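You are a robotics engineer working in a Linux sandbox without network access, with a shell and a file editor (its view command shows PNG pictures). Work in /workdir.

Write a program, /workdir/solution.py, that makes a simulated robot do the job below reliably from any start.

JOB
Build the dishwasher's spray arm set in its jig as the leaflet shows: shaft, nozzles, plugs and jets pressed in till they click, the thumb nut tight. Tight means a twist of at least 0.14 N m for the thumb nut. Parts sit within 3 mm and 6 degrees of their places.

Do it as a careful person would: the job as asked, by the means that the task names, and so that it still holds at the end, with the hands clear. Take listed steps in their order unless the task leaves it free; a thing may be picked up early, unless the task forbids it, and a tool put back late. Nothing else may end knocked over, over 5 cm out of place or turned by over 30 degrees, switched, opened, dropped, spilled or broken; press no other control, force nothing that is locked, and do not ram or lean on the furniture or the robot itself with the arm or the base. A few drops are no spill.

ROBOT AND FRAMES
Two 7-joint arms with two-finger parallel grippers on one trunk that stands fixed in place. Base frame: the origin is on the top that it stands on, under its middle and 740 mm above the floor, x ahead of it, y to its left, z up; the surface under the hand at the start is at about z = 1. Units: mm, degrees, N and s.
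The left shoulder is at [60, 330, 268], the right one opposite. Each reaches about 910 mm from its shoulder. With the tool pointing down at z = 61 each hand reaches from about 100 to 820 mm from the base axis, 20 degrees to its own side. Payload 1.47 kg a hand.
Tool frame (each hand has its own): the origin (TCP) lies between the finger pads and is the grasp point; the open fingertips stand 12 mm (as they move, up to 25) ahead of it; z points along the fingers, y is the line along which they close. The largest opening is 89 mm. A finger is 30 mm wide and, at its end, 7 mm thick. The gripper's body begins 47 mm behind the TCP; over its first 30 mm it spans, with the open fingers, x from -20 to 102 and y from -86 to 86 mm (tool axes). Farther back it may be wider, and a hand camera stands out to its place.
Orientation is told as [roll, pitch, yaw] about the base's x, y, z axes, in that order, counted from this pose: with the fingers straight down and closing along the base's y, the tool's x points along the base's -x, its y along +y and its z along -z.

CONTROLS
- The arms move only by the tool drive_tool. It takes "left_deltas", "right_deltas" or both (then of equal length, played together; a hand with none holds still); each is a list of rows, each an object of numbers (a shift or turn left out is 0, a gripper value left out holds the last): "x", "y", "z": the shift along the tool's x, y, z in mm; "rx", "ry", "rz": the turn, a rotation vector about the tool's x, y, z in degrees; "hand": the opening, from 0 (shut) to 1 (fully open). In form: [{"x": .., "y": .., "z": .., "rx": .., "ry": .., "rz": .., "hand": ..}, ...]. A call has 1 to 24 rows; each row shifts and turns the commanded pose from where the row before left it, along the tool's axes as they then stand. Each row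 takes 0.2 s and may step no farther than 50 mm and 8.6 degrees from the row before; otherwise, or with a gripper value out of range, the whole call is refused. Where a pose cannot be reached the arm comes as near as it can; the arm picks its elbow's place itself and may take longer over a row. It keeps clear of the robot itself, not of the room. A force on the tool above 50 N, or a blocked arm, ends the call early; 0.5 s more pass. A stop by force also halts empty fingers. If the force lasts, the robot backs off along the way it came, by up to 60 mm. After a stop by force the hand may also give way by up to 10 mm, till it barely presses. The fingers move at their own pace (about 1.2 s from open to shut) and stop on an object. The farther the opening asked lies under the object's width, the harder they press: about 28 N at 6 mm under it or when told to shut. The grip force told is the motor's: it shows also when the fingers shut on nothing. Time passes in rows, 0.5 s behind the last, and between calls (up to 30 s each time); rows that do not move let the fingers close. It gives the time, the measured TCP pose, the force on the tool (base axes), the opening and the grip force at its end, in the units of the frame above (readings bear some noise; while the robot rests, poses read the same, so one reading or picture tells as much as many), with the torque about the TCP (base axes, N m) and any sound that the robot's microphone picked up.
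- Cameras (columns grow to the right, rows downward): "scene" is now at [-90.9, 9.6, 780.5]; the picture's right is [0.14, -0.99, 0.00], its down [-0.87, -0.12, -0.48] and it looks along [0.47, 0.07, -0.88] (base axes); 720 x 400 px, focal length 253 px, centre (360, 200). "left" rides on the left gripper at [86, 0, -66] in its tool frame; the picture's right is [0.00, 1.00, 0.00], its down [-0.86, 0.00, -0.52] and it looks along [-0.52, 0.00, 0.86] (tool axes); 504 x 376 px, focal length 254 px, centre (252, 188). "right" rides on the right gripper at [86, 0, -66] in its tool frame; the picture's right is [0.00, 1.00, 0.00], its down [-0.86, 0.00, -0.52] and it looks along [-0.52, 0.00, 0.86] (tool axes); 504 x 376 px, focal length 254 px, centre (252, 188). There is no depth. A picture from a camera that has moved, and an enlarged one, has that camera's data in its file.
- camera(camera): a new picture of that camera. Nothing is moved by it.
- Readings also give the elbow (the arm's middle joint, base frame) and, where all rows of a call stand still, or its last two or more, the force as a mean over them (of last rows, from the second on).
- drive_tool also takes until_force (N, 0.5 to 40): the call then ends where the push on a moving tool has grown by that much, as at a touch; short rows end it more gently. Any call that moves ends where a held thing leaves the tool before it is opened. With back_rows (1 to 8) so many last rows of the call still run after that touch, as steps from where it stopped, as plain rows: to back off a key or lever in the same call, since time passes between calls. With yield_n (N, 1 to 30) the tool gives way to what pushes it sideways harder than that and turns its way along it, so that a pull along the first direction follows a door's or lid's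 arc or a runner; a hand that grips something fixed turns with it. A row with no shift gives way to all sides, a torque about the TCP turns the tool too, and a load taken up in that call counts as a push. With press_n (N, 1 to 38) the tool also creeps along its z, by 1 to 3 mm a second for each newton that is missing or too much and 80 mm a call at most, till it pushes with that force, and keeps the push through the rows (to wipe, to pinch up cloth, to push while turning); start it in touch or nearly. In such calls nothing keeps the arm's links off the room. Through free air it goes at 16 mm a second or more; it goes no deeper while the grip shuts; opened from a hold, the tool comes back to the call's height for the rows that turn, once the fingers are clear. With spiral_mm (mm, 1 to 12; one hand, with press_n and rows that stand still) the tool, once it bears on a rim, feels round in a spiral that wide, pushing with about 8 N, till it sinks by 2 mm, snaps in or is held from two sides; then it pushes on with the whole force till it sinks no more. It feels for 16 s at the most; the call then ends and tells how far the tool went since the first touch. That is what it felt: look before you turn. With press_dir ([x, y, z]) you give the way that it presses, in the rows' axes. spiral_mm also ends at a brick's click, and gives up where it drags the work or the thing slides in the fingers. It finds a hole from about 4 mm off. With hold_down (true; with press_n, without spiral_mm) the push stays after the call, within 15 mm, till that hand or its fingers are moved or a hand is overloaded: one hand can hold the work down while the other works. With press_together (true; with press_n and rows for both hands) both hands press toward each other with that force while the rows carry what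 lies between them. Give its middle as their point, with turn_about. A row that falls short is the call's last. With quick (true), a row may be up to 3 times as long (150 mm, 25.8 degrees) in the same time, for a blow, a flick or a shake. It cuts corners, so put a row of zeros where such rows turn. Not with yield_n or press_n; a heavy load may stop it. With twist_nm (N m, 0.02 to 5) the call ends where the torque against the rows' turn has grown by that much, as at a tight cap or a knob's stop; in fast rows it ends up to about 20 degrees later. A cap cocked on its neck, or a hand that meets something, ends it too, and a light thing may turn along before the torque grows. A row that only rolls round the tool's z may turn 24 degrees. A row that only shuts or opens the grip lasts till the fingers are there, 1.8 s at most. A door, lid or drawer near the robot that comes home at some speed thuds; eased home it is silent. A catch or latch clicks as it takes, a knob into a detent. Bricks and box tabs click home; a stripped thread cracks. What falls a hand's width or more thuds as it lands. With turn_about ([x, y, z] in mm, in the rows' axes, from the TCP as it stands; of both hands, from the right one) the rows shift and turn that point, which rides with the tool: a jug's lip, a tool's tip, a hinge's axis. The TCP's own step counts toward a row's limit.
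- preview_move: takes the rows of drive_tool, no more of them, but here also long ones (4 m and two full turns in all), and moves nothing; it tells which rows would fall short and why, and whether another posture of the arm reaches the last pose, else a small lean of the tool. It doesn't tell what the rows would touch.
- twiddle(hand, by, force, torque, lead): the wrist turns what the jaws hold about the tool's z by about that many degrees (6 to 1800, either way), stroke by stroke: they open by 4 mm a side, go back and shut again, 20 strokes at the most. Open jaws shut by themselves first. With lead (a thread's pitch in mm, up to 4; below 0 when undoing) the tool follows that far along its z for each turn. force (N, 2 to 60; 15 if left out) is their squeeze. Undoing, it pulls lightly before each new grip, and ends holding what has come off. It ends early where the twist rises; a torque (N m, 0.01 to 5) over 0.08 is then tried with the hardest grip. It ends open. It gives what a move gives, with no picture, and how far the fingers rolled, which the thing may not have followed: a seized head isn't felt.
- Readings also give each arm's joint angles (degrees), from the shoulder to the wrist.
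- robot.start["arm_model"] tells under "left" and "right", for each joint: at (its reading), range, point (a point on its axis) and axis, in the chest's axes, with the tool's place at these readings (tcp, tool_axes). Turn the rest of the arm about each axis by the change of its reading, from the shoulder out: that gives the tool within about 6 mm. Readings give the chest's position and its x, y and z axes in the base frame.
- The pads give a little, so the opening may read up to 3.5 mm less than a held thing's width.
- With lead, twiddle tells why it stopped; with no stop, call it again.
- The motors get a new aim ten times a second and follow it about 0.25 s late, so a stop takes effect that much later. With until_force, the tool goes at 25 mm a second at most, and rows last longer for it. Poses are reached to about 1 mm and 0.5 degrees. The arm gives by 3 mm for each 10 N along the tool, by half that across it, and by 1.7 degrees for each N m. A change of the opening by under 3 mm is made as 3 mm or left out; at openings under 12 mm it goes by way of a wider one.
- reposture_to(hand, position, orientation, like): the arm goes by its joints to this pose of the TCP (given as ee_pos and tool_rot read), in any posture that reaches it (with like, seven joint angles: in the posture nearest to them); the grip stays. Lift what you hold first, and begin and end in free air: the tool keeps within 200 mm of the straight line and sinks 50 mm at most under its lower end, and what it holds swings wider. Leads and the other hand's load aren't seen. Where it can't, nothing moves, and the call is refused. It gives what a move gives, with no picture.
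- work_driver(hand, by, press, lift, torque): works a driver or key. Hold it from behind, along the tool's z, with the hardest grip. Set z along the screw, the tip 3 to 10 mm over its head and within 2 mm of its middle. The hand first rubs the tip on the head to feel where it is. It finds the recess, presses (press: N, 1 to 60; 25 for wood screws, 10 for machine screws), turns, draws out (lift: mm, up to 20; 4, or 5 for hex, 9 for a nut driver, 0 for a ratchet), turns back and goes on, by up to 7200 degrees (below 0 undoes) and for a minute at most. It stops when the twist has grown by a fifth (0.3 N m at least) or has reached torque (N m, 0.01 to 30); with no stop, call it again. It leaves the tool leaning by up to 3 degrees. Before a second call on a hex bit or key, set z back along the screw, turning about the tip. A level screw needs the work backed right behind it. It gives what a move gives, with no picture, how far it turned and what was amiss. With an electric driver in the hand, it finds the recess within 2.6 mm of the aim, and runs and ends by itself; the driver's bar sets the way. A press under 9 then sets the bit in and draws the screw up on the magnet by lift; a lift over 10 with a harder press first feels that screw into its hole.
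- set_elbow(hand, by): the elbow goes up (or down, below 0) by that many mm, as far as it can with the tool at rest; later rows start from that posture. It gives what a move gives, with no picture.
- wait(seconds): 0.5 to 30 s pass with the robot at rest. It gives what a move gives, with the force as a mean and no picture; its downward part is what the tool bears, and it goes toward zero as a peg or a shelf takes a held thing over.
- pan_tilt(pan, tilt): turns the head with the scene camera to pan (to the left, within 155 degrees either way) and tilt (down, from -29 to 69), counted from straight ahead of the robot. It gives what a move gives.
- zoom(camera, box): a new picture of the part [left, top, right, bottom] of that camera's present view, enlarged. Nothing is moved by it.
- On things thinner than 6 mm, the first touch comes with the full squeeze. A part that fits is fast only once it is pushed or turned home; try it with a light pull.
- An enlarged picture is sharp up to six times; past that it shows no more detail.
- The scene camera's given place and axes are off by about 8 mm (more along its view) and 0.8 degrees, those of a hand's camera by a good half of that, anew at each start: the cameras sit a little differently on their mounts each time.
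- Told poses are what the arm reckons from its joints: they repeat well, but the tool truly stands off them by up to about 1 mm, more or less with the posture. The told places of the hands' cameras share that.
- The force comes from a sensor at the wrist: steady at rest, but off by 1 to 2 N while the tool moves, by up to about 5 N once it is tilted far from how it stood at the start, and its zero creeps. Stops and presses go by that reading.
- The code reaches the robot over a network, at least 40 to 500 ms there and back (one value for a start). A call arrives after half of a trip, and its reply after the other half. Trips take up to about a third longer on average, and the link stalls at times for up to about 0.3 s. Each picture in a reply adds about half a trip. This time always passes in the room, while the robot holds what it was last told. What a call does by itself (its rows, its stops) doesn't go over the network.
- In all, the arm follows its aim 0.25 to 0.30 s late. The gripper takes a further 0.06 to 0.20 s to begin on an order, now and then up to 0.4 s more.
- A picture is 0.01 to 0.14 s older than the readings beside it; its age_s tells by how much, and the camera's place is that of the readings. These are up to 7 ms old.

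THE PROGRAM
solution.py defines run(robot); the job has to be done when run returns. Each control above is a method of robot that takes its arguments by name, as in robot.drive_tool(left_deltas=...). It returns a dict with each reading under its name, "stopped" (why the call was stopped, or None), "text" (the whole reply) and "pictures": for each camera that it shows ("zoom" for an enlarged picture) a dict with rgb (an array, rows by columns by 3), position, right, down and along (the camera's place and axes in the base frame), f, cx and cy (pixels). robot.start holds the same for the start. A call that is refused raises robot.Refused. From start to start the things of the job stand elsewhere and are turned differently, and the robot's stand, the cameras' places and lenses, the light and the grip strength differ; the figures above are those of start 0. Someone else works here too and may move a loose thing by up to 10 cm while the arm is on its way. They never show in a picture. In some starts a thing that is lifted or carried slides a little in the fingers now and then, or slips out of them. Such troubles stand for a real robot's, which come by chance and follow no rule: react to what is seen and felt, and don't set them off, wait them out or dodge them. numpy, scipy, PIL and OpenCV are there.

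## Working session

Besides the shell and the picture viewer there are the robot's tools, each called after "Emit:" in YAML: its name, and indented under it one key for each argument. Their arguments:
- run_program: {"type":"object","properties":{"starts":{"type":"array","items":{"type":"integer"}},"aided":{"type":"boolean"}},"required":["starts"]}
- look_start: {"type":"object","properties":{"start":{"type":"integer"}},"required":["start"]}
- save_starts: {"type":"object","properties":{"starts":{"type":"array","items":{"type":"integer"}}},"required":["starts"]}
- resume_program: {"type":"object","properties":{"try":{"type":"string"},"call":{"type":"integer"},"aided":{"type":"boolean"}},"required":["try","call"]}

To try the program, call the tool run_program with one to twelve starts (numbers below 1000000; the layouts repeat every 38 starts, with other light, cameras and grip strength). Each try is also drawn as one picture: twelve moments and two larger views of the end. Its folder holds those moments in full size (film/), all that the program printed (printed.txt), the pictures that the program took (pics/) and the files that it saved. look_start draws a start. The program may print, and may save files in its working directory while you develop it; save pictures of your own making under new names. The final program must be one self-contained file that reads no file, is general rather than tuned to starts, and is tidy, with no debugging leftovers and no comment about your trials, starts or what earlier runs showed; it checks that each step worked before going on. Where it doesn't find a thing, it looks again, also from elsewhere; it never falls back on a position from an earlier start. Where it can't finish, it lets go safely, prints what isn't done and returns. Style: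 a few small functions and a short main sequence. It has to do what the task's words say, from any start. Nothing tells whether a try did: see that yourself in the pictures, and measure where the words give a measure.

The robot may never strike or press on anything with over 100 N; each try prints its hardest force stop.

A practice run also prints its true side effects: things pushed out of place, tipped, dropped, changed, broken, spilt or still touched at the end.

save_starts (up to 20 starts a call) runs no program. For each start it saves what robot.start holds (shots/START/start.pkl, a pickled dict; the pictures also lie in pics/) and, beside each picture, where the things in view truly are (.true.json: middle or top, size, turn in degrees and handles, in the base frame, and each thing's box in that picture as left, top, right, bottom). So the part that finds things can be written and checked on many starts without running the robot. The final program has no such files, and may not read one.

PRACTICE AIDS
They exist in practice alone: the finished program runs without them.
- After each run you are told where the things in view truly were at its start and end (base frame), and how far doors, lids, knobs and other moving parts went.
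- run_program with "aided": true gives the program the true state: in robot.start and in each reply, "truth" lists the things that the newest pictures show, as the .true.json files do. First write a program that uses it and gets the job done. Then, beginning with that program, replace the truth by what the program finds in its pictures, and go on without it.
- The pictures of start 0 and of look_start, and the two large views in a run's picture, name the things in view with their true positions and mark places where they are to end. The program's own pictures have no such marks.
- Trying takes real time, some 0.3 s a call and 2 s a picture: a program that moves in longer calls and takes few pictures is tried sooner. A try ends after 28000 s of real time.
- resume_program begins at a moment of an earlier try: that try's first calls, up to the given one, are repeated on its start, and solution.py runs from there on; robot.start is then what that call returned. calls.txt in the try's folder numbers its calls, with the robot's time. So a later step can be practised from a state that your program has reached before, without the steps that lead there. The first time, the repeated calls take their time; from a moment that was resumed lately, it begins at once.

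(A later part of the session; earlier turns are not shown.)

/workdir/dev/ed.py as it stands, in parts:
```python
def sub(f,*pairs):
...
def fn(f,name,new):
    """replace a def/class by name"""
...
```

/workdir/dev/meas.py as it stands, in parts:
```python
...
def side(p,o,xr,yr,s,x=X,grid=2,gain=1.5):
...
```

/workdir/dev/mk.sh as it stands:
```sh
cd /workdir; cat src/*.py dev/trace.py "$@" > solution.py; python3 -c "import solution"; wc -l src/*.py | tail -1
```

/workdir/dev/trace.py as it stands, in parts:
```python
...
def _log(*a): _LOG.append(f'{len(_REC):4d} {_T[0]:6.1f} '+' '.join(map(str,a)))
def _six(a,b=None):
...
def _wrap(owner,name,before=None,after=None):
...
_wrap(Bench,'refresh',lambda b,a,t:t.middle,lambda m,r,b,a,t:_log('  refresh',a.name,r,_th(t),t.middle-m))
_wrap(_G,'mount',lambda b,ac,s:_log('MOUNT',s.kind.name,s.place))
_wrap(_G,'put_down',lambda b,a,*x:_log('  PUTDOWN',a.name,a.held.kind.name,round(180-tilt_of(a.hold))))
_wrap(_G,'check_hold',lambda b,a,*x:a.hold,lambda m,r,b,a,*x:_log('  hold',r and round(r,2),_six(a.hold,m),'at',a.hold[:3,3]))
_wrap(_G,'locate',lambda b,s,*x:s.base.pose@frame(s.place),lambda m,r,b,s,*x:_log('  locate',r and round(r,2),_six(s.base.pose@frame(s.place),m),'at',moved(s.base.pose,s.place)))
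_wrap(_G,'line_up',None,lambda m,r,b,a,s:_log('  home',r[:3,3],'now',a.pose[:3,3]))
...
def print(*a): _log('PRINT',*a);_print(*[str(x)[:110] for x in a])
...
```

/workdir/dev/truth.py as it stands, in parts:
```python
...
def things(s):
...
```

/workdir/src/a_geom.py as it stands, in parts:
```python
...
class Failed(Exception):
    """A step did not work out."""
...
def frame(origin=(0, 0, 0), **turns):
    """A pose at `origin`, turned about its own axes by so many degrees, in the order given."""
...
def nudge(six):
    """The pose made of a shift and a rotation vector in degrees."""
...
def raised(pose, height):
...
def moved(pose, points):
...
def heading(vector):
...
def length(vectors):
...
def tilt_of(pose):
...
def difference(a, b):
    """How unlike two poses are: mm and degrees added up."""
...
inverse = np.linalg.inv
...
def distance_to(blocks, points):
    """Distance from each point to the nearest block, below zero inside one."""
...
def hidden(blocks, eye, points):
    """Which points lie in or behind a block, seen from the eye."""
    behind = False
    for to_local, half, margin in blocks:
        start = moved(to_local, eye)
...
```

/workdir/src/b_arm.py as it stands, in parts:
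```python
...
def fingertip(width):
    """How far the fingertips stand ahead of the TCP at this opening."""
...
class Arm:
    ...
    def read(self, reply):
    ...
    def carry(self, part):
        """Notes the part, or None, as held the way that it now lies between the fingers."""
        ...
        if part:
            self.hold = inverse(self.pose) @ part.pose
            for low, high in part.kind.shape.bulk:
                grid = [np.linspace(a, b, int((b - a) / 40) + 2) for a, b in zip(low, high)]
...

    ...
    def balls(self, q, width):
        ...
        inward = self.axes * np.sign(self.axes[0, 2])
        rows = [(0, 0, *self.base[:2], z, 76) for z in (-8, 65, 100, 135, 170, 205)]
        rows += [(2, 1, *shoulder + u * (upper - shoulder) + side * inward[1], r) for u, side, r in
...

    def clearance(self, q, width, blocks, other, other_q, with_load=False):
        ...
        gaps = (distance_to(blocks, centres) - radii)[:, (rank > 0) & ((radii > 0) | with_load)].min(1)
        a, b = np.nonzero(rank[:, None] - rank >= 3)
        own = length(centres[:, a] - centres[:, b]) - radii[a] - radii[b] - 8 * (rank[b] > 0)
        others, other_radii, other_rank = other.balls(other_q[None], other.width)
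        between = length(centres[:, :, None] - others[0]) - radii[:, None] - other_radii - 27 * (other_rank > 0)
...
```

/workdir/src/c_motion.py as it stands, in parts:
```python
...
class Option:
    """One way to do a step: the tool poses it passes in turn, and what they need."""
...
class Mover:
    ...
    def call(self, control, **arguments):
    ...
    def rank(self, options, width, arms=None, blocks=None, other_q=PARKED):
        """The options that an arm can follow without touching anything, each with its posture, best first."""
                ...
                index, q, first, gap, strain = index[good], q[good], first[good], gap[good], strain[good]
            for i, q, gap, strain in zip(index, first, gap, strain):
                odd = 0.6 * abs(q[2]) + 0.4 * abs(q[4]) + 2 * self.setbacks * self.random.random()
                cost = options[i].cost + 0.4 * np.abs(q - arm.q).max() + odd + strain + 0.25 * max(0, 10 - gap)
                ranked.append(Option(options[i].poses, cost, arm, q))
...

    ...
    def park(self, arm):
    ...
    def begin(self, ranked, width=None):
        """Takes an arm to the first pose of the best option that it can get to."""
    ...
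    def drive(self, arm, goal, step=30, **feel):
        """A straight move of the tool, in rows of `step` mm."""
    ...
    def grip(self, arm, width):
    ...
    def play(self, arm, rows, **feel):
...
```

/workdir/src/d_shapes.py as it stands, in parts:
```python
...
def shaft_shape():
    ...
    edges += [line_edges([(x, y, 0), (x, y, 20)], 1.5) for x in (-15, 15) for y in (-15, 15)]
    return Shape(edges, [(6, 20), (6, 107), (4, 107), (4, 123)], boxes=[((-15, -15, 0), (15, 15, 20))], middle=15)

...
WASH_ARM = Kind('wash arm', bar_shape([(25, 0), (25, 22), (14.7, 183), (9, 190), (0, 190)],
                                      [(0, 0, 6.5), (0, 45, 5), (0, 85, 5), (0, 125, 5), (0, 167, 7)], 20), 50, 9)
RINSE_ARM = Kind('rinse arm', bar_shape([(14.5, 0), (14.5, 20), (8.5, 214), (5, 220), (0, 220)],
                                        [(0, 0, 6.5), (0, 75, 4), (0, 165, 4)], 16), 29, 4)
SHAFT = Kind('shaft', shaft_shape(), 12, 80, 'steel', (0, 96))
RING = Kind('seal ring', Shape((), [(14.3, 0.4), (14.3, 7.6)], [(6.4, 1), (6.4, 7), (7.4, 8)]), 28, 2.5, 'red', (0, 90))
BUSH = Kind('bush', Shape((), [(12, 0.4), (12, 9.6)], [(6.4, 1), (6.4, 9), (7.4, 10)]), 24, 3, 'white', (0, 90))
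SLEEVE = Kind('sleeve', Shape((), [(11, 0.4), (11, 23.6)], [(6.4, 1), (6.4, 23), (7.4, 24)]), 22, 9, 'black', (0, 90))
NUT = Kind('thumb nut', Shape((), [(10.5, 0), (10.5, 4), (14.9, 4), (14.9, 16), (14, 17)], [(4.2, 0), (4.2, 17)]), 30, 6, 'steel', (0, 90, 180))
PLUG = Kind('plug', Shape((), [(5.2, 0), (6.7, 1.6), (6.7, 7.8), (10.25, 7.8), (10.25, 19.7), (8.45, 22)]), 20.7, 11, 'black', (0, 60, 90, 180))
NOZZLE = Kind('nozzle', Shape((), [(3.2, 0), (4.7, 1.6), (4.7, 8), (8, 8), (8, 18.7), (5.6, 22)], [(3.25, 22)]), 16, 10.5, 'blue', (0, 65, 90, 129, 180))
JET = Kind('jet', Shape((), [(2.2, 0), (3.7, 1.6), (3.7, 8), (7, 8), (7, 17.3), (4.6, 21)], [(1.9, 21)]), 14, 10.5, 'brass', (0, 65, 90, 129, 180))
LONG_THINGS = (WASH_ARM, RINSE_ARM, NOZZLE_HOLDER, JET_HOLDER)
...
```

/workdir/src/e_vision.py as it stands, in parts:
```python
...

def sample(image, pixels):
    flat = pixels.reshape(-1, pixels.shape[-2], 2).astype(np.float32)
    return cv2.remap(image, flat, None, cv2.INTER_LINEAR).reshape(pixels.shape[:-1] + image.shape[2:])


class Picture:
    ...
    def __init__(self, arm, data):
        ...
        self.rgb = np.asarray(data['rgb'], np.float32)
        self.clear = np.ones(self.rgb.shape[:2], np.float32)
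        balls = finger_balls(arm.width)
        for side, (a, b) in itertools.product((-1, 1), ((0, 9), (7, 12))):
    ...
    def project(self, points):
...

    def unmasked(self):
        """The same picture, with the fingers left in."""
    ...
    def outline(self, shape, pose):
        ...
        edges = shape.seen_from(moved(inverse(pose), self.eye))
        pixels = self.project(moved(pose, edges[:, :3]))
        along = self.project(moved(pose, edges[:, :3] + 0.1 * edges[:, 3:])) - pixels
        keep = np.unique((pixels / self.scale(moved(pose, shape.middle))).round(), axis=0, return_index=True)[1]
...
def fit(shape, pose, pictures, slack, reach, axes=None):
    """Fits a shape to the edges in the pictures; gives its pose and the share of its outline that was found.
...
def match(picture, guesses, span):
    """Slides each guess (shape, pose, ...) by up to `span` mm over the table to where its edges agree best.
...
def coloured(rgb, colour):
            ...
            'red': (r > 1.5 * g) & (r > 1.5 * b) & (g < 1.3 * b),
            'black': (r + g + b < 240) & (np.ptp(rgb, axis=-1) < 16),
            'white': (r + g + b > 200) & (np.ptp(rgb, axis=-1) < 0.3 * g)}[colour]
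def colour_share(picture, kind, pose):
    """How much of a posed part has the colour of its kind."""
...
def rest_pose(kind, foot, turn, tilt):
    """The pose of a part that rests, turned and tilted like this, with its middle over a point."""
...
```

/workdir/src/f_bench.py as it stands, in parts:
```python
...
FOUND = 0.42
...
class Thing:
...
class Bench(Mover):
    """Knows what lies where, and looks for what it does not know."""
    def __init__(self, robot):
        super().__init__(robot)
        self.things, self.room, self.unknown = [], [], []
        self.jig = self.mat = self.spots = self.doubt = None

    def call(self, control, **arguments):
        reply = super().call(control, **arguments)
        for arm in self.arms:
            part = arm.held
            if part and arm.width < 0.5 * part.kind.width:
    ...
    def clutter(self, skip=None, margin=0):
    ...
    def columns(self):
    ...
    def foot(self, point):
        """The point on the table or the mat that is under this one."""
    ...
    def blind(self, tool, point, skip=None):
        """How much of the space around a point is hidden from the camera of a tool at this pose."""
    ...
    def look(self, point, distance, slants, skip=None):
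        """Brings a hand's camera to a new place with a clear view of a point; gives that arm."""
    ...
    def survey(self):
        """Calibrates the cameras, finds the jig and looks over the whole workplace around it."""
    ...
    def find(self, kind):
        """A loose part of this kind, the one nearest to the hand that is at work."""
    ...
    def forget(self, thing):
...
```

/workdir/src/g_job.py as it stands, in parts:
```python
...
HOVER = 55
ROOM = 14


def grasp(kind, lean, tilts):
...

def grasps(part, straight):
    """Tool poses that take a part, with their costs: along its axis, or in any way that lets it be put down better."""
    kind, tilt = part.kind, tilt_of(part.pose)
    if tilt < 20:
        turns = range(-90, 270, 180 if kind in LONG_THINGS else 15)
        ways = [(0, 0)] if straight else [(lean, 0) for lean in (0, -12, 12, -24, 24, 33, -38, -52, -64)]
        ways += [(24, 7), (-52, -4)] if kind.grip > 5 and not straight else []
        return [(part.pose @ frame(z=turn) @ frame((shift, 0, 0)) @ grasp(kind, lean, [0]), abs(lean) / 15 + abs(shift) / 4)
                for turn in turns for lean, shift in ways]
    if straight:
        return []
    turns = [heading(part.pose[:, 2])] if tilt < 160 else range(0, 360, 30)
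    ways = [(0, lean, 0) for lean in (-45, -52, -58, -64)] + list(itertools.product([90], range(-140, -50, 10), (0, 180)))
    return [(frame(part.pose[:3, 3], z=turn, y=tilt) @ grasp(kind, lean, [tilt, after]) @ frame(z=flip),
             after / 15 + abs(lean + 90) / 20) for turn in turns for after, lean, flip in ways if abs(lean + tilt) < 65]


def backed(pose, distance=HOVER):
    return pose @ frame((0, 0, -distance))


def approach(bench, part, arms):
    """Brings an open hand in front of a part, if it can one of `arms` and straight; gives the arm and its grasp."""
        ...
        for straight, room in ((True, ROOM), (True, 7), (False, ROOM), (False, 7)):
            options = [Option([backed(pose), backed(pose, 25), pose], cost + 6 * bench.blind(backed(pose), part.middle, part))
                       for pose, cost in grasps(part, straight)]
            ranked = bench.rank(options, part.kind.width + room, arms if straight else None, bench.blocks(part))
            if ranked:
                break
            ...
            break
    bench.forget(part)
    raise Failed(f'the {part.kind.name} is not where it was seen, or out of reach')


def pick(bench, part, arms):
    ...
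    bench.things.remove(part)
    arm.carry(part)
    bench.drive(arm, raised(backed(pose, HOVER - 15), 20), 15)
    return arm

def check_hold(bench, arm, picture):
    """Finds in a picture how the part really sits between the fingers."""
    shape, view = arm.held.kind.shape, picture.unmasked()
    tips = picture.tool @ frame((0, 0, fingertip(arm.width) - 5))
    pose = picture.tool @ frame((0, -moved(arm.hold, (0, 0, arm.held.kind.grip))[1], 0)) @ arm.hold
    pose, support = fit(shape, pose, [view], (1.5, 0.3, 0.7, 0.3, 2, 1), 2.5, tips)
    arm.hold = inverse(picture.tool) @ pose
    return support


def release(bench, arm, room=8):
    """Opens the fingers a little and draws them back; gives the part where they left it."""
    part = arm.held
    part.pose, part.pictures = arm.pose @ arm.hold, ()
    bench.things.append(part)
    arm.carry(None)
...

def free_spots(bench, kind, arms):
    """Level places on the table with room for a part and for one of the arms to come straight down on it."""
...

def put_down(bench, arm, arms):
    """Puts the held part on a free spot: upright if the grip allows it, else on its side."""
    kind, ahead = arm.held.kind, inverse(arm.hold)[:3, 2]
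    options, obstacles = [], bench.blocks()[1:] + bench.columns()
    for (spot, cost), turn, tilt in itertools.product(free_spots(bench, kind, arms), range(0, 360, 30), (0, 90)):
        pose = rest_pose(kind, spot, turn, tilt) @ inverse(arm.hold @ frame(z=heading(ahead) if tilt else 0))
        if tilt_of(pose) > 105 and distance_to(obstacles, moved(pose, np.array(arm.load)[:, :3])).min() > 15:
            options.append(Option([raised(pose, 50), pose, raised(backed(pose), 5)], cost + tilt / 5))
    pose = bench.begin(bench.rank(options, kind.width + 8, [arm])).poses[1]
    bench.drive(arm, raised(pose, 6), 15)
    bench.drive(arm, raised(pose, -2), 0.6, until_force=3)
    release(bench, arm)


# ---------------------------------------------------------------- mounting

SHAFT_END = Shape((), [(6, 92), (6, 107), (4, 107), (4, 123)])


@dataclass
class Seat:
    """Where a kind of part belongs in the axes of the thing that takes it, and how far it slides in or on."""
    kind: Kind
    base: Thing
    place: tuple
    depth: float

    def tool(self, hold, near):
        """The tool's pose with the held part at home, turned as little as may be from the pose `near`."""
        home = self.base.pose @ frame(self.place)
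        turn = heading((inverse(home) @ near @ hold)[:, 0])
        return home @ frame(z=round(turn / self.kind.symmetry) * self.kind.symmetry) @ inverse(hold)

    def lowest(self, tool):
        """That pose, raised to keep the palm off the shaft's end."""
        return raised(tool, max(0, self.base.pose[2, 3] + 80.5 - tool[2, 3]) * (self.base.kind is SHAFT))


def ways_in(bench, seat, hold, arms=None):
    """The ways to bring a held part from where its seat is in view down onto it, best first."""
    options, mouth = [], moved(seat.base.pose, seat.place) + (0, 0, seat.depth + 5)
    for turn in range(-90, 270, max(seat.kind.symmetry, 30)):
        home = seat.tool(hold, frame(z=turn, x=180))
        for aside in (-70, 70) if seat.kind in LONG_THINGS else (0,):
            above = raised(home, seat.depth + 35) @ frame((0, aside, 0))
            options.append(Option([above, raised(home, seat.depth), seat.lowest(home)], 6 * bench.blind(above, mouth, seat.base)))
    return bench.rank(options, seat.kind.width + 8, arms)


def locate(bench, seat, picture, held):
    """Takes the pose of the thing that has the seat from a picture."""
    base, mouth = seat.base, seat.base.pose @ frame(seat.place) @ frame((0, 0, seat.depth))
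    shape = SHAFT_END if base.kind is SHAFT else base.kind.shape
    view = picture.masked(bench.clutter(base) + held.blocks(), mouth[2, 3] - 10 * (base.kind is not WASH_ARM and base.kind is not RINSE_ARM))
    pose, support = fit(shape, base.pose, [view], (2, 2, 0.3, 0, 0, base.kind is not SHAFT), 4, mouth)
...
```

```bash
cd /workdir && python3 - <<'E'
exec(open('dev/ed.py').read())
sub('b_',"z, 76) for z in (-8, 65, 100, 135, 170, 205)]","z, 76) for z in range(70, 220, 35)]",
"""        a, b = np.nonzero(rank[:, None] - rank >= 3)
""","""        a, b = np.nonzero(rank[:, None] - rank >= 3)
        radii = radii + (11 + 0.3 * radii) * (radii < 24)
""")
sub('c_',"""            for i, q, gap, strain in zip(index, first, gap, strain):
                odd = 0.6 * abs(q[2]) + 0.4 * abs(q[4]) + 2 * self.setbacks * self.random.random()
""","""            whim = 1.5 * self.setbacks * self.random.random(len(options))
            for i, q, gap, strain in zip(index, first, gap, strain):
                odd = 0.6 * abs(q[2]) + 0.4 * abs(q[4]) + whim[i]
""")
sub('d_',"[(6, 20), (6, 107), (4, 107), (4, 123)]","[(6, 20), (6, 106), (4, 108), (4, 121.5), (3, 123)]",
"20), 50, 9)","20), 50, 12)","[(12, 0.4), (12, 9.6)]","[(11.9, 0.4), (11.9, 9.6)]","[(11, 0.4), (11, 23.6)]","[(10.7, 0.2), (10.7, 23.8)]",
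"(10.5, 4), (14.9, 4), (14.9, 16), (14, 17)], [(4.2, 0), (4.2, 17)]","(10.5, 5), (14.7, 5), (14.7, 15.8), (13.8, 17.2)], [(4.2, 0), (4.2, 17.2)]",
"20.7, 11,","20.7, 13,","16, 10.5,","16, 12,","14, 10.5,","14, 11.5,")
sub('e_',"(r + g + b < 240) & (np.ptp(rgb, axis=-1) < 16)","(r + g + b < 330) & (np.ptp(rgb, axis=-1) < 10 + 0.12 * g)",
"        self.clear = np.ones(self.rgb.shape[:2], np.float32)\n","        self.clear, self.screens = np.ones(self.rgb.shape[:2], np.float32), []\n",
"    def unmasked(self):",'''    def behind(self, blocks):
        """The same picture, in which no edge is sought that the blocks hide."""
        other = copy.copy(self)
        other.screens = blocks
        return other

    def unmasked(self):''',
"""        pixels = self.project(moved(pose, edges[:, :3]))
""","""        edges = edges[~hidden(self.screens, self.eye, moved(pose, edges[:, :3]))]
        pixels = self.project(moved(pose, edges[:, :3]))
""",
"""def sample(image, pixels):
""","""def sample(image, pixels):
    if not pixels.size:
        return np.zeros(pixels.shape[:-1] + image.shape[2:])
""")
sub('a_',"    behind = False\n","    behind = np.zeros(np.shape(points)[:-1], bool)\n")
sub('f_',"""        self.things, self.room, self.unknown = [], [], []
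""","""        self.things, self.room, self.unknown, self.bad_grasps, self.clicks = [], [], [], [], 0
""","""        reply = super().call(control, **arguments)
""","""        reply = super().call(control, **arguments)
        self.clicks += any(sound in str(reply.get('heard')) for sound in ('snap', 'click'))
""")
s=open('src/g_job.py').read()
s=s[:s.index('# ---------------------------------------------------------------- mounting')]
open('src/g_job.py','w').write(s)
fn('g_','grasps','''
def grasps(part, straight):
    """Tool poses that take a part, with their costs: along its axis, or in any way that lets it be put down better."""
    kind, tilt = part.kind, tilt_of(part.pose)
    if tilt > 20:
        return [] if straight else grasps_lying(part)
    ways = [(0, 0)] if straight else [(lean, 0) for lean in (0, -12, 12, -24, 24, 33, -38, -52, -64)]
    ways += [(24, 7), (-52, -4)] if kind.grip > 5 and not straight else []
    turns, rolls = ((-90, 90), range(-18, 19, 6)) if kind in LONG_THINGS else (range(0, 360, 15), (0,))
    return [(part.pose @ frame(z=turn) @ frame((shift, 0, abs(roll) / 3), x=roll) @ grasp(kind, lean, [0]),
             abs(lean) / 15 + abs(shift) / 4 + abs(roll) / 5) for turn in turns for roll in rolls for lean, shift in ways]


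def grasps_lying(part):
    """Ways to take a part that has fallen over, so as to stand it up or else to lay it on its side."""
    tilt = tilt_of(part.pose)
    turns = [heading(part.pose[:, 2])] if tilt < 160 else range(0, 360, 30)
    ways = [(0, lean, 0) for lean in STAND_UP] + [(90, lean, 0) for lean in range(-140, -50, 10)]
    ways += [(90, lean, 180) for lean in range(-120, -50, 10)]
    return [(frame(part.pose[:3, 3], z=turn, y=tilt) @ grasp(part.kind, lean, [tilt, after]) @ frame(z=flip),
             after / 10 + abs(lean + 90) / 20) for turn in turns for after, lean, flip in ways if abs(lean + tilt) < 65]
''')
sub('g_',"ROOM = 14\n","ROOM = 14\nSTAND_UP = (-64, -58, -52, -45)\n",
"""            options = [Option([backed(pose), backed(pose, 25), pose], cost + 6 * bench.blind(backed(pose), part.middle, part))
                       for pose, cost in grasps(part, straight)]
""","""            options = [Option([backed(pose), backed(pose, 25), pose], cost + 6 * bench.blind(backed(pose), part.middle, part)
                              + sum(3 for bad in bench.bad_grasps if difference(bad, pose) < 5))
                       for pose, cost in grasps(part, straight)]
""","""        bench.forget(part)
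        raise Failed(f'the fingers missed""","""        bench.forget(part)
        bench.bad_grasps.append(pose)
        raise Failed(f'the fingers missed""",
"""    arm.carry(part)
    bench.drive(arm, raised(backed(pose, HOVER - 15), 20), 15)""","""    arm.carry(part)
    bench.drive(arm, raised(backed(pose, HOVER - 15), 20), 15)""")
sub('b_',"""        \"\"\"Notes the part, or None, as held the way that it now lies between the fingers.\"\"\"""",
"""        \"\"\"Notes the part, or None, as held: as it lay, but drawn to the middle and squared up by the pads.\"\"\"""",
"""            self.hold = inverse(self.pose) @ part.pose
""","""            pad = frame((0, 0, fingertip(self.width) - 5))
            hold = inverse(self.pose @ pad) @ part.pose
            square = np.degrees(np.cross(hold[:3, 2], hold[:3, 2] * (1, 0, 1)))
            self.hold = pad @ nudge((0, 0, 0, *square)) @ hold
            self.hold[1, 3] = 0
""")
fn('g_','check_hold','''
def check_hold(bench, arm, picture):
    """Finds in a picture how the part really sits between the fingers; tells how well it was made out."""
    shape, view = arm.held.kind.shape, picture.unmasked()
    pad = picture.tool @ frame((0, 0, fingertip(arm.width) - 5))
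    pose, support = fit(shape, picture.tool @ arm.hold, [view], (1.5, 0.3, 0.1, 0.3, 2, 1), 2.5, pad)
    if support < 0.6:
        turned = [(shape, pad @ frame(y=turn) @ inverse(pad) @ picture.tool @ arm.hold) for turn in range(-30, 31, 3)]
        for _, _, guess in match(view, turned, 12)[:3]:
            slid, better = fit(shape, guess, [view], (3, 0.3, 3, 0.3, 4, 1), 2.5, pad)
            if better > support + 0.1:
                pose, support = slid, better
    arm.hold = inverse(picture.tool) @ pose
    return support
''')
fn('g_','free_spots','''
def free_spots(bench, arms):
    """Level places on the table with room around them, in easy reach of one of the arms, each with a cost."""
    spots, blocks = bench.spots, bench.blocks()[1:] + bench.columns()
    room = np.minimum(distance_to(blocks, spots), distance_to(blocks, spots + (0, 0, 180)) - 60)
    reach = np.min([np.abs(length(spots - arm.base) - 450) for arm in arms], 0)
    merit = np.minimum(room, 70) - 0.2 * reach + 20 * (distance_to([bench.mat], spots) < 0) - 30 * np.minimum(bench.doubt, 1)
    merit[(np.abs(distance_to([bench.mat], spots)) < 25) | (room < 35) | (reach > 260)] = -np.inf
    for _ in range(10):
        if merit.max() > -np.inf:
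            best = spots[merit.argmax()]
            yield bench.foot(best), -merit.max() / 30
            merit[length(spots - best) < 70] = -np.inf
''')
fn('g_','put_down','''
def put_down(bench, arm, arms):
    """Puts the held part where one of the arms can take it better: upright if the grip allows it, else on its side."""
    kind, ahead = arm.held.kind, inverse(arm.hold)[:3, 2]
    options, obstacles = [], bench.blocks()[1:] + bench.columns()
    spots = [*free_spots(bench, arms), (bench.foot(arm.held.middle), 2)]
    for tilt in (0,) if kind in LONG_THINGS else (0, 90):
        now = inverse(arm.hold @ frame(z=heading(ahead) if tilt else 0))
        then = grasp(kind, STAND_UP[0] if tilt else 0, [tilt, 0]) @ frame(z=90 * (kind in LONG_THINGS))
        places = [(rest_pose(kind, spot, heading(arm.held.pose[:, 0]) + turn, tilt), cost + tilt / 5)
                  for spot, cost in spots for turn in range(0, 360, 30)]
        later = [Option([place @ then]) for place, _ in places]
        handy = {id(option.poses) for option in bench.rank(later, kind.width + ROOM, None if tilt else arms)}
        for (place, cost), option in zip(places, later):
            pose = place @ now
            if tilt_of(pose) > 105 and distance_to(obstacles, moved(pose, np.array(arm.load)[:, :3])).min() > 8:
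                options.append(Option([raised(pose, 50), pose, raised(backed(pose), 5)], cost + 8 * (id(option.poses) not in handy)))
    pose = bench.begin(bench.rank(options, kind.width + 8, [arm])).poses[1]
    bench.drive(arm, raised(pose, 10), 15)
    bench.drive(arm, raised(pose, -4), 0.6, until_force=3)
    bench.things.append(release(bench, arm))
''')
fn('g_','release','''
def release(bench, arm):
    """Opens the fingers a little and draws them back; gives the part where they left it."""
    part = arm.held
    part.pose, part.pictures = arm.pose @ arm.hold, ()
    arm.carry(None)
    bench.grip(arm, part.kind.width + 8)
    bench.drive(arm, raised(backed(arm.pose), 5), 20)
    return part
''')
open('src/h_mount.py','w').write('''# ---------------------------------------------------------------- mounting

PRESSED_IN = (SHAFT, PLUG, NOZZLE, JET)
NUT_TORQUE = 0.22
NUT_LEAD = 1.25
# The shaft's end meets the palm when it is this far behind the TCP.
PALM = 42.5


@dataclass
class Seat:
    """Where a kind of part belongs in the axes of the thing under it, and how far it slides in or on."""
    kind: Kind
    base: Thing
    place: tuple
    depth: float
    tried: bool = False
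    fast: bool = False

    @property
    def home(self):
        return self.base.pose @ frame(self.place)

    @property
    def mark(self):
        """The point to aim by: the seat's middle on top of the thing under it."""
        return moved(self.base.pose, self.place) + (0, 0, self.depth * (self.kind in PRESSED_IN))

    def tool(self, hold, near):
        """The tool's pose with the held part at home, turned as little as may be from the pose `near`."""
        turn = heading((inverse(self.home) @ near @ hold)[:, 0])
        return self.home @ frame(z=round(turn / self.kind.symmetry) * self.kind.symmetry) @ inverse(hold)

    def lowest(self, tool):
        """That pose, raised to keep the palm off the shaft's end."""
        return raised(tool, max(0, self.home[2, 3] + self.depth - PALM - tool[2, 3]))


def ways_in(bench, seat, hold, arms):
    """The ways to bring a held part from where its seat is in view down onto it, best first."""
    options = []
    for turn in range(-90, 270, max(seat.kind.symmetry, 30)):
        home = seat.tool(hold, frame(z=turn, x=180))
        for aside in (-70, 70) if seat.kind in LONG_THINGS else (0,):
            above = raised(home, seat.depth + 35) @ frame((0, aside, 0))
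            cost = 6 * bench.blind(above, seat.mark + (0, 0, 6), seat.base)
            options.append(Option([above, raised(home, seat.depth), seat.lowest(home)], cost))
    return bench.rank(options, seat.kind.width + 8, arms)


def locate(bench, thing, point, picture, screens):
    """Corrects the place of the jig and all that is in it, by one of these things around a point; tells how well."""
    shape, view = thing.kind.shape, picture.behind(bench.clutter(thing, -0.5) + screens)
    slack = (2, 2, 0.1, 0, 0, thing.kind.symmetry == 180)
    fits = [fit(shape, pose, [view], slack, 3, frame(point)) for pose in (thing.pose, match(view, [(shape, thing.pose)], 10)[0][2])]
    pose, support = fits[int(fits[1][1] > fits[0][1] + 0.02)]
    if support > 0.35:
        change = pose @ inverse(thing.pose)
        for other in bench.things:
            other.pose = change @ other.pose if other.mounted else other.pose
    return support


def line_up(bench, arm, seat):
    """Brings the held part just over the mouth of its seat; gives the tool's pose with the part at home."""
    bench.begin(ways_in(bench, seat, arm.hold, [arm]))
    bench.call('wait', seconds=0.5)
    if seat.kind in LONG_THINGS:
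        picture = bench.picture(arm)
    else:
        picture = bench.picture(arm, moved(arm.pose @ arm.hold, seat.kind.shape.middle), 70)
    if check_hold(bench, arm, picture) < 0.35 or tilt_of(arm.hold) < 170:
        raise Failed(f'the {seat.kind.name} sits askew in the fingers')
    screens = Thing(seat.kind, arm.pose @ arm.hold).blocks()
    if seat.kind in LONG_THINGS:
        locate(bench, bench.jig, seat.mark, picture, screens)
    if locate(bench, seat.base, seat.mark, bench.picture(arm, seat.mark, 90), screens) < 0.35:
        raise Failed(f'the seat of the {seat.kind.name} was not made out')
    home = seat.tool(arm.hold, arm.pose)
    bench.drive(arm, raised(home, seat.depth + 12), 20)
    return home


def enter(bench, arm, seat, home):
    """Feels the held part into the mouth of its seat, and searches around if it is caught on the rim."""
    def sunk():
        return home[2, 3] + seat.depth - arm.pose[2, 3]

    way, enough = (7, 0.3) if seat.kind in PRESSED_IN else (6, 2.5) if seat.kind is NUT else (20, 6)
    bench.drive(arm, raised(home, seat.depth + 3), 2, until_force=6)
    seat.tried = True
    bench.drive(arm, raised(home, seat.depth - way), 0.7, yield_n=1, until_force=7)
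    if sunk() < enough:
        bench.play(arm, [{'z': 0}] * 3, press_n=9, spiral_mm=4)
    if sunk() < enough:
        bench.drive(arm, raised(home, seat.depth + 25), 5)
        raise Failed(f'the {seat.kind.name} did not find its way in')


def set_in(bench, arm, seat):
    """Takes the held part to its seat and as far home as the grip allows, and lets go of it."""
    home, clicks = line_up(bench, arm, seat), bench.clicks
    enter(bench, arm, seat, home)
    if seat.kind is NUT:
        arm.carry(None)
        return tighten(bench, arm, seat)
    if seat.kind in PRESSED_IN:
        bench.drive(arm, raised(arm.pose, -23), 1, yield_n=1, until_force=26)
    else:
        bench.drive(arm, seat.lowest(home), 3, yield_n=2, until_force=8)
    seat.fast = seat.kind in PRESSED_IN and bench.clicks > clicks
    release(bench, arm)


def tighten(bench, arm, seat):
    """Turns the nut between the fingers until it takes the torque, and draws the hand back."""
    for _ in range(6):
        reply = bench.call('twiddle', hand=arm.name, by=1800, force=15, torque=NUT_TORQUE, lead=NUT_LEAD)
        height = arm.pose[2, 3] - fingertip(NUT.width) - NUT.grip - seat.home[2, 3]
        if reply['stopped'] or height < -3:
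            break
    seat.fast = 'torque asked for' in str(reply['stopped'])
    bench.grip(arm, NUT.width + ROOM)
    bench.drive(arm, backed(arm.pose), 20)


def fasten(bench, seat):
    """Finishes a part that sits loosely in its seat: turns the nut, presses the others home with shut fingers."""
    width, clicks = NUT.width + ROOM if seat.kind is NUT else 0, bench.clicks
    touch = grasp(NUT, 0, [0]) if seat.kind is NUT else frame((0, 0, seat.kind.shape.height + fingertip(0)), x=180)
    poses = [seat.home @ frame((0, 0, 5), z=turn) @ touch for turn in range(0, 360, 30)]
    option = bench.begin(bench.rank([Option([raised(pose, 30), pose]) for pose in poses], width), width)
    arm, pose = option.arm, option.poses[1]
    bench.drive(arm, raised(pose, 10), 10)
    bench.drive(arm, raised(pose, -6 * (seat.kind is not NUT)), 1, until_force=5)
    if seat.kind is NUT:
        return tighten(bench, arm, seat)
    bench.play(arm, [{'z': 0}] * 12, press_n=33)
    bench.drive(arm, raised(pose, 45), 10)
    seat.fast = bench.clicks > clicks


def is_filled(bench, seat):
    """Looks, from up to three sides, whether a part of the right kind is in the seat."""
    kind, part = seat.kind, Thing(seat.kind, seat.home)
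    for _ in range(3):
        arm = bench.look(part.middle + (0, 0, 8), 300 if kind in LONG_THINGS else 230, (30, 45, 15))
        picture = bench.picture(arm) if kind in LONG_THINGS else bench.picture(arm, part.middle, 80)
        view = picture.behind(bench.clutter(margin=-0.5))
        pose, support = fit(kind.shape, match(view, [(kind.shape, part.pose)], 8)[0][2], [view], (2, 2, 1, 1, 1, 1), 2)
        if support > FOUND and colour_share(view, kind, pose) > 0.35:
            return True
    return False


def mount(bench, seat):
    """Fetches a part and mounts it, trying again when something goes amiss; gives the mounted part."""
    arms = [arm for arm in bench.arms if ways_in(bench, seat, inverse(grasp(seat.kind, 0, [0])), [arm])]
    bench.setbacks = 0
    for _ in range(16):
        try:
            for arm in bench.arms:
                if arm.held:
                    put_down(bench, arm, arms)
            seat.tried = seat.tried and is_filled(bench, seat)
            if not seat.tried:
                arm = pick(bench, bench.find(seat.kind), arms)
                if arm in arms and tilt_of(arm.hold) > 173:
                    set_in(bench, arm, seat)
            elif seat.kind in (*PRESSED_IN, NUT):
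                fasten(bench, seat)
            else:
                seat.fast = True
        except Missing:
            raise
        except Failed as failure:
            print(f'Trying again: {failure}')
            bench.setbacks += 1
        if seat.fast:
            bench.things.append(Thing(seat.kind, seat.home, mounted=True))
            return bench.things[-1]
    raise Failed(f'the {seat.kind.name} could not be mounted')


def build(bench):
    def stack(kind, base):
        height = 20 if base is shaft else base.kind.shape.height
        depth = shaft.pose[2, 3] + SHAFT.shape.height - base.pose[2, 3] - height
        return mount(bench, Seat(kind, base, (0, 0, height), depth))

    def fill(kind, bar, holes):
        for hole in holes:
            mount(bench, Seat(kind, bar, (0, hole, bar.kind.shape.height - 8), 8))

    shaft = mount(bench, Seat(SHAFT, bench.jig, (0, 0, 14), 12))
    wash_arm = stack(WASH_ARM, stack(BUSH, stack(RING, shaft)))
    fill(PLUG, wash_arm, (-167, 167))
    fill(NOZZLE, wash_arm, (-45, 45, -85, 85, -125, 125))
    rinse_arm = stack(RINSE_ARM, stack(SLEEVE, wash_arm))
    fill(JET, rinse_arm, (-75, -165, 75, 165))
    stack(NUT, stack(BUSH, rinse_arm))


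def stand_clear(bench):
    """Puts down whatever is still held, and parks both arms."""
    for arm in bench.arms:
        try:
            if arm.held:
                put_down(bench, arm, bench.arms)
            bench.park(arm)
        except Failed as failure:
            print(f'The {arm.name} hand stays where it is: {failure}')


def run(robot):
    bench = Bench(robot)
    try:
        bench.survey()
        build(bench)
    except Failed as failure:
        print(f'Not done: {failure}')
    stand_clear(bench)
''')
sub('/workdir/dev/trace.py',"lambda b,ac,s:_log('MOUNT',s.kind.name,s.place)","lambda b,s:_log('MOUNT',s.kind.name,tuple(map(float,s.place)))",
"""_wrap(_G,'locate',lambda b,s,*x:s.base.pose@frame(s.place),lambda m,r,b,s,*x:_log('  locate',r and round(r,2),_six(s.base.pose@frame(s.place),m),'at',moved(s.base.pose,s.place)))""",
"""_wrap(_G,'locate',lambda b,t,p,*x:inverse(t.pose)@frame(p),lambda m,r,b,t,p,*x:_log('  locate',t.kind.name,r and round(r,2),_six(t.pose@m,frame(p)),'at',(t.pose@m)[:3,3]))
_F=[0];_wrap(_G,'fit',None,lambda m,r,*x:_F.__setitem__(0,r))
_wrap(_G,'is_filled',None,lambda m,r,b,s:_log('  filled',r,round(_F[0][1],2),_six(_F[0][0],s.home)))
_wrap(_G,'fasten',lambda b,s:_log('  FASTEN'))""")
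E
sh dev/mk.sh
```

```text
 1367 total
```

```bash
cd /workdir && ls && wc -l src/*.py && cat src/a_geom.py src/b_arm.py
```

```text
dev
mont.py
pics
runs
shots
solution.py
src
start0
topview.py
  102 src/a_geom.py
  136 src/b_arm.py
  162 src/c_motion.py
  137 src/d_shapes.py
  266 src/e_vision.py
  195 src/f_bench.py
  147 src/g_job.py
  222 src/h_mount.py
 1367 total
"""Builds the dishwasher's spray arm set in its jig, in the order of the leaflet.

Lengths are in mm, poses are 4 x 4 matrices in the base frame, joint angles are in radians.
"""
import copy
import itertools
from dataclasses import dataclass

import cv2
import numpy as np
from scipy import ndimage
from scipy.spatial.transform import Rotation


class Failed(Exception):
    """A step did not work out."""


class Missing(Failed):
    """A part is nowhere to be seen."""


class NoWay(Failed):
    """An arm cannot get to where it should go."""


# ---------------------------------------------------------------- geometry

def frame(origin=(0, 0, 0), **turns):
    """A pose at `origin`, turned about its own axes by so many degrees, in the order given."""
    pose = np.eye(4)
    pose[:3, 3] = origin
    for axis, angle in turns.items():
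        pose[:3, :3] = pose[:3, :3] @ cv2.Rodrigues(np.radians(angle) * np.eye(3)['xyz'.index(axis)])[0]
    return pose


def nudge(six):
    """The pose made of a shift and a rotation vector in degrees."""
    pose = frame(six[:3])
    pose[:3, :3] = cv2.Rodrigues(np.radians(np.array(six[3:], float)))[0]
    return pose


def raised(pose, height):
    return frame((0, 0, height)) @ pose


def moved(pose, points):
    return np.asarray(points) @ pose[:3, :3].T + pose[:3, 3]


def heading(vector):
    return np.degrees(np.arctan2(vector[1], vector[0]))


def length(vectors):
    return np.linalg.norm(vectors, axis=-1)


def angle_between(a, b):
    return np.degrees(np.arctan2(length(np.cross(a[:3], b[:3])), np.dot(a[:3], b[:3])))


def tilt_of(pose):
    return angle_between(pose[:, 2], (0, 0, 1))


def difference(a, b):
    """How unlike two poses are: mm and degrees added up."""
    return length(a[:3, 3] - b[:3, 3]) + np.degrees(length(cv2.Rodrigues(a[:3, :3].T @ b[:3, :3])[0].ravel()))


inverse = np.linalg.inv


def block(pose, low, high, margin=0):
    """An obstacle: the box between two corners in the axes of `pose`, grown by a margin."""
    low, high = np.array(low, float), np.array(high, float)
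    return inverse(pose @ frame((low + high) / 2)), (high - low) / 2, margin


def distance_to(blocks, points):
    """Distance from each point to the nearest block, below zero inside one."""
    nearest = np.full(points.shape[:-1], np.inf)
    for to_local, half, margin in blocks:
        out = np.abs(moved(to_local, points)) - half
        nearest = np.minimum(nearest, length(np.maximum(out, 0)) + np.minimum(out.max(-1), 0) - margin)
    return nearest


def hidden(blocks, eye, points):
    """Which points lie in or behind a block, seen from the eye."""
    behind = np.zeros(np.shape(points)[:-1], bool)
    for to_local, half, margin in blocks:
        start = moved(to_local, eye)
        way = moved(to_local, points) - start + 1e-9
        a, b = (-half - margin - start) / way, (half + margin - start) / way
        behind |= np.maximum(np.minimum(a, b).max(-1), 0) < np.minimum(np.maximum(a, b).min(-1), 1)
    return behind


# ---------------------------------------------------------------- the arms

OPEN = 88.9
STRAIGHT_DOWN = frame(y=180)
PARKED = np.radians([0, -30, 0, 105, 0, 135, 0])


def fingertip(width):
    """How far the fingertips stand ahead of the TCP at this opening."""
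    return np.sqrt(55 ** 2 - (width / 2 - 9) ** 2) - 30


def finger_balls(width):
    """Balls (x, y, z, radius) in tool axes that fill the finger on the +y side."""
    rows = [(3.5, 3.5, 4, (-11.5, -4, 4, 11.5)), (6.5, 14, 7, (-9, 0, 9)), (8, 28, 10, (-8, 8)),
            (14, 45, 14, (-6, 6)), (22, 62, 20, (0,))]
    return np.array([(x, width / 2 + out, fingertip(width) - back, r) for out, back, r, xs in rows for x in xs])


def hand_balls(width):
    side = np.vstack([finger_balls(width), (0, 35 + 0.3 * width, -70, 25)])
    body = [(0, 0, -70, 23), (0, 0, -118, 56), (0, 0, -170, 46), (88, 0, -78, 30), (55, 0, -108, 30)]
    return np.vstack([side, side * (1, -1, 1, 1), body])


class Arm:
    """Kinematics and shape of one arm, with its last readings and what it carries."""

    def __init__(self, name, start):
        model = start['arm_model'][name]
        chest = frame(start['chest position'])
        chest[:3, :3] = np.transpose(start['chest axes'])
        tool = frame(model['tcp'])
        tool[:3, :3] = np.transpose(model['tool_axes'])
        self.name, self.model_tool, self.model_q = name, chest @ tool, np.radians(model['at'])
        self.low, self.high = np.radians(model['range']).T
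        self.points = moved(chest, model['point'])
        self.axes = np.array(model['axis']) @ chest[:3, :3].T
        self.axes /= length(self.axes)[:, None]
        self.base = self.points[0] * (1, 1, 0)
        self.held, self.hold, self.load = None, None, []
        self.camera_error = np.eye(4)
        self.read(start)

    def read(self, reply):
        self.q = np.radians(reply[self.name + '_joint angles'])
        roll, pitch, yaw = reply[self.name + '_tool_rot']
        self.pose = frame(reply[self.name + '_ee_pos'], z=yaw, y=pitch, x=roll) @ STRAIGHT_DOWN
        self.width = reply[self.name + '_grip_width']
        self.force = np.array(reply[self.name + '_force'])

    def carry(self, part):
        """Notes the part, or None, as held: as it lay, but drawn to the middle and squared up by the pads."""
        self.held, self.load = part, []
        if part:
            pad = frame((0, 0, fingertip(self.width) - 5))
            hold = inverse(self.pose @ pad) @ part.pose
            square = np.degrees(np.cross(hold[:3, 2], hold[:3, 2] * (1, 0, 1)))
            self.hold = pad @ nudge((0, 0, 0, *square)) @ hold
            self.hold[1, 3] = 0
            for low, high in part.kind.shape.bulk:
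                grid = [np.linspace(a, b, int((b - a) / 40) + 2) for a, b in zip(low, high)]
                self.load += [(*moved(self.hold, point), 0) for point in itertools.product(*grid)]

    def links(self, q):
        """For each posture, how the base and the seven links have moved from the model's posture."""
        links = [np.tile(np.eye(4), (len(q), 1, 1))]
        for angle, axis, point in zip((q - self.model_q).T[..., None, None], self.axes, self.points):
            cross, step = np.cross(np.eye(3), axis), links[0].copy()
            step[:, :3, :3] += np.sin(angle) * cross + (1 - np.cos(angle)) * (cross @ cross)
            step[:, :3, 3] = point - step[:, :3, :3] @ point
            links.append(links[-1] @ step)
        return np.stack(links, 1)

    def tool(self, q):
        return self.links(q)[:, 7] @ self.model_tool

    def solve(self, goals, q, rounds=30):
        """Postures near `q` that put the tool at the goals, and which of them get there."""
        for _ in range(rounds):
            links = self.links(q)
            tool = links[:, 7] @ self.model_tool
            axes = np.einsum('njab,jb->nja', links[:, :7, :3, :3], self.axes)
            points = np.einsum('njab,jb->nja', links[:, :7, :3, :3], self.points) + links[:, :7, :3, 3]
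            turn = Rotation.from_matrix(goals[..., :3, :3] @ tool[:, :3, :3].transpose(0, 2, 1)).as_rotvec()
            error = np.hstack([(goals[..., :3, 3] - tool[:, :3, 3]) / 300, turn])
            jacobian = np.dstack([np.cross(axes, tool[:, None, :3, 3] - points) / 300, axes])
            normal = jacobian.transpose(0, 2, 1) @ jacobian + 1e-3 * np.eye(6)
            step = (jacobian @ np.linalg.solve(normal, error[..., None]))[..., 0]
            step /= np.maximum(1, np.abs(step).max(1, keepdims=True) / 0.4)
            q = np.clip(q + step, self.low + 0.07, self.high - 0.07)
        return q, length(error) < 1e-3

    def seeds(self, goal):
        """Starting guesses for `solve`: the present posture, elbow up or aside, wrist either way."""
        swing = heading(goal[:3, 3] - self.base) * np.sign(self.axes[0, 2])
        guesses = [(swing, 0, 0, 80, 0, 80, 0), (swing, -10, 0, 50, 160, -50, 0), (swing, -10, 0, 50, -160, -50, 0)]
        for side in (-1, 1):
            guesses += [(swing + 35 * side, 10, -40 * side, 70, 0, 70, 0),
                        (swing + 30 * side, 0, 0, 60, 90 * side, 80, 0), (swing + 30 * side, 0, 0, 60, -90 * side, 80, 0)]
        return np.vstack([self.q, np.radians(guesses)])

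    def may_take(self, q):
        """Which postures are open to the arm now: with a load, the wrist stays bent the same way."""
        return (q[:, 5] * self.q[5] > 0) | (self.held is None)

    def balls(self, q, width):
        """Balls that fill the arm in each posture: centres, radii and their rank from base to hand."""
        shoulder, _, upper, elbow, wrist = self.points[:5]
        bend = wrist + self.axes[4] * ((elbow - wrist) @ self.axes[4])
        inward = self.axes * np.sign(self.axes[0, 2])
        rows = [(0, 0, *self.base[:2], z, 76) for z in range(70, 220, 35)]
        rows += [(2, 1, *shoulder + u * (upper - shoulder) + side * inward[1], r) for u, side, r in
                 ((0, 0, 62), (0, 90, 52), (0.33, 90, 55), (0.38, 0, 60), (0.66, 0, 52), (0.9, 0, 58))]
        rows += [(3, 2, *elbow + side * inward[3], 55) for side in (-60, 0, 55)]
        rows += [(4, 3, *bend + u * (wrist - bend) + side * inward[3], r) for u, side, r in
                 ((0.1, -60, 52), (0.15, 0, 55), (0.36, 0, 50), (0.55, 0, 46), (0.77, 0, 52))]
        rows += [(5, 4, *wrist + side * inward[5], r) for side, r in ((0, 50), (-50, 42))]
        rows += [(6, 5, *moved(self.model_tool, (0, 0, z)), 48) for z in (-250, -210)]
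        rows += [(7, 6, *moved(self.model_tool, b[:3]), b[3]) for b in [*hand_balls(width), *self.load]]
        rows = np.array(rows)
        links = self.links(q)[:, rows[:, 0].astype(int), :3]
        return np.einsum('nmab,mb->nma', links[..., :3], rows[:, 2:5]) + links[..., 3], rows[:, 5], rows[:, 1]

    def clearance(self, q, width, blocks, other, other_q, with_load=False):
        """For each posture, the least gap to the blocks, to the arm itself and to the other arm."""
        centres, radii, rank = self.balls(q, width)
        gaps = (distance_to(blocks, centres) - radii)[:, (rank > 0) & ((radii > 0) | with_load)].min(1)
        a, b = np.nonzero(rank[:, None] - rank >= 3)
        radii = radii + (11 + 0.3 * radii) * (radii < 24)
        own = length(centres[:, a] - centres[:, b]) - radii[a] - radii[b] - 8 * (rank[b] > 0)
        others, other_radii, other_rank = other.balls(other_q[None], other.width)
        between = length(centres[:, :, None] - others[0]) - radii[:, None] - other_radii - 27 * (other_rank > 0)
        return np.minimum.reduce([gaps, own.min(1), between.min((1, 2))])
```

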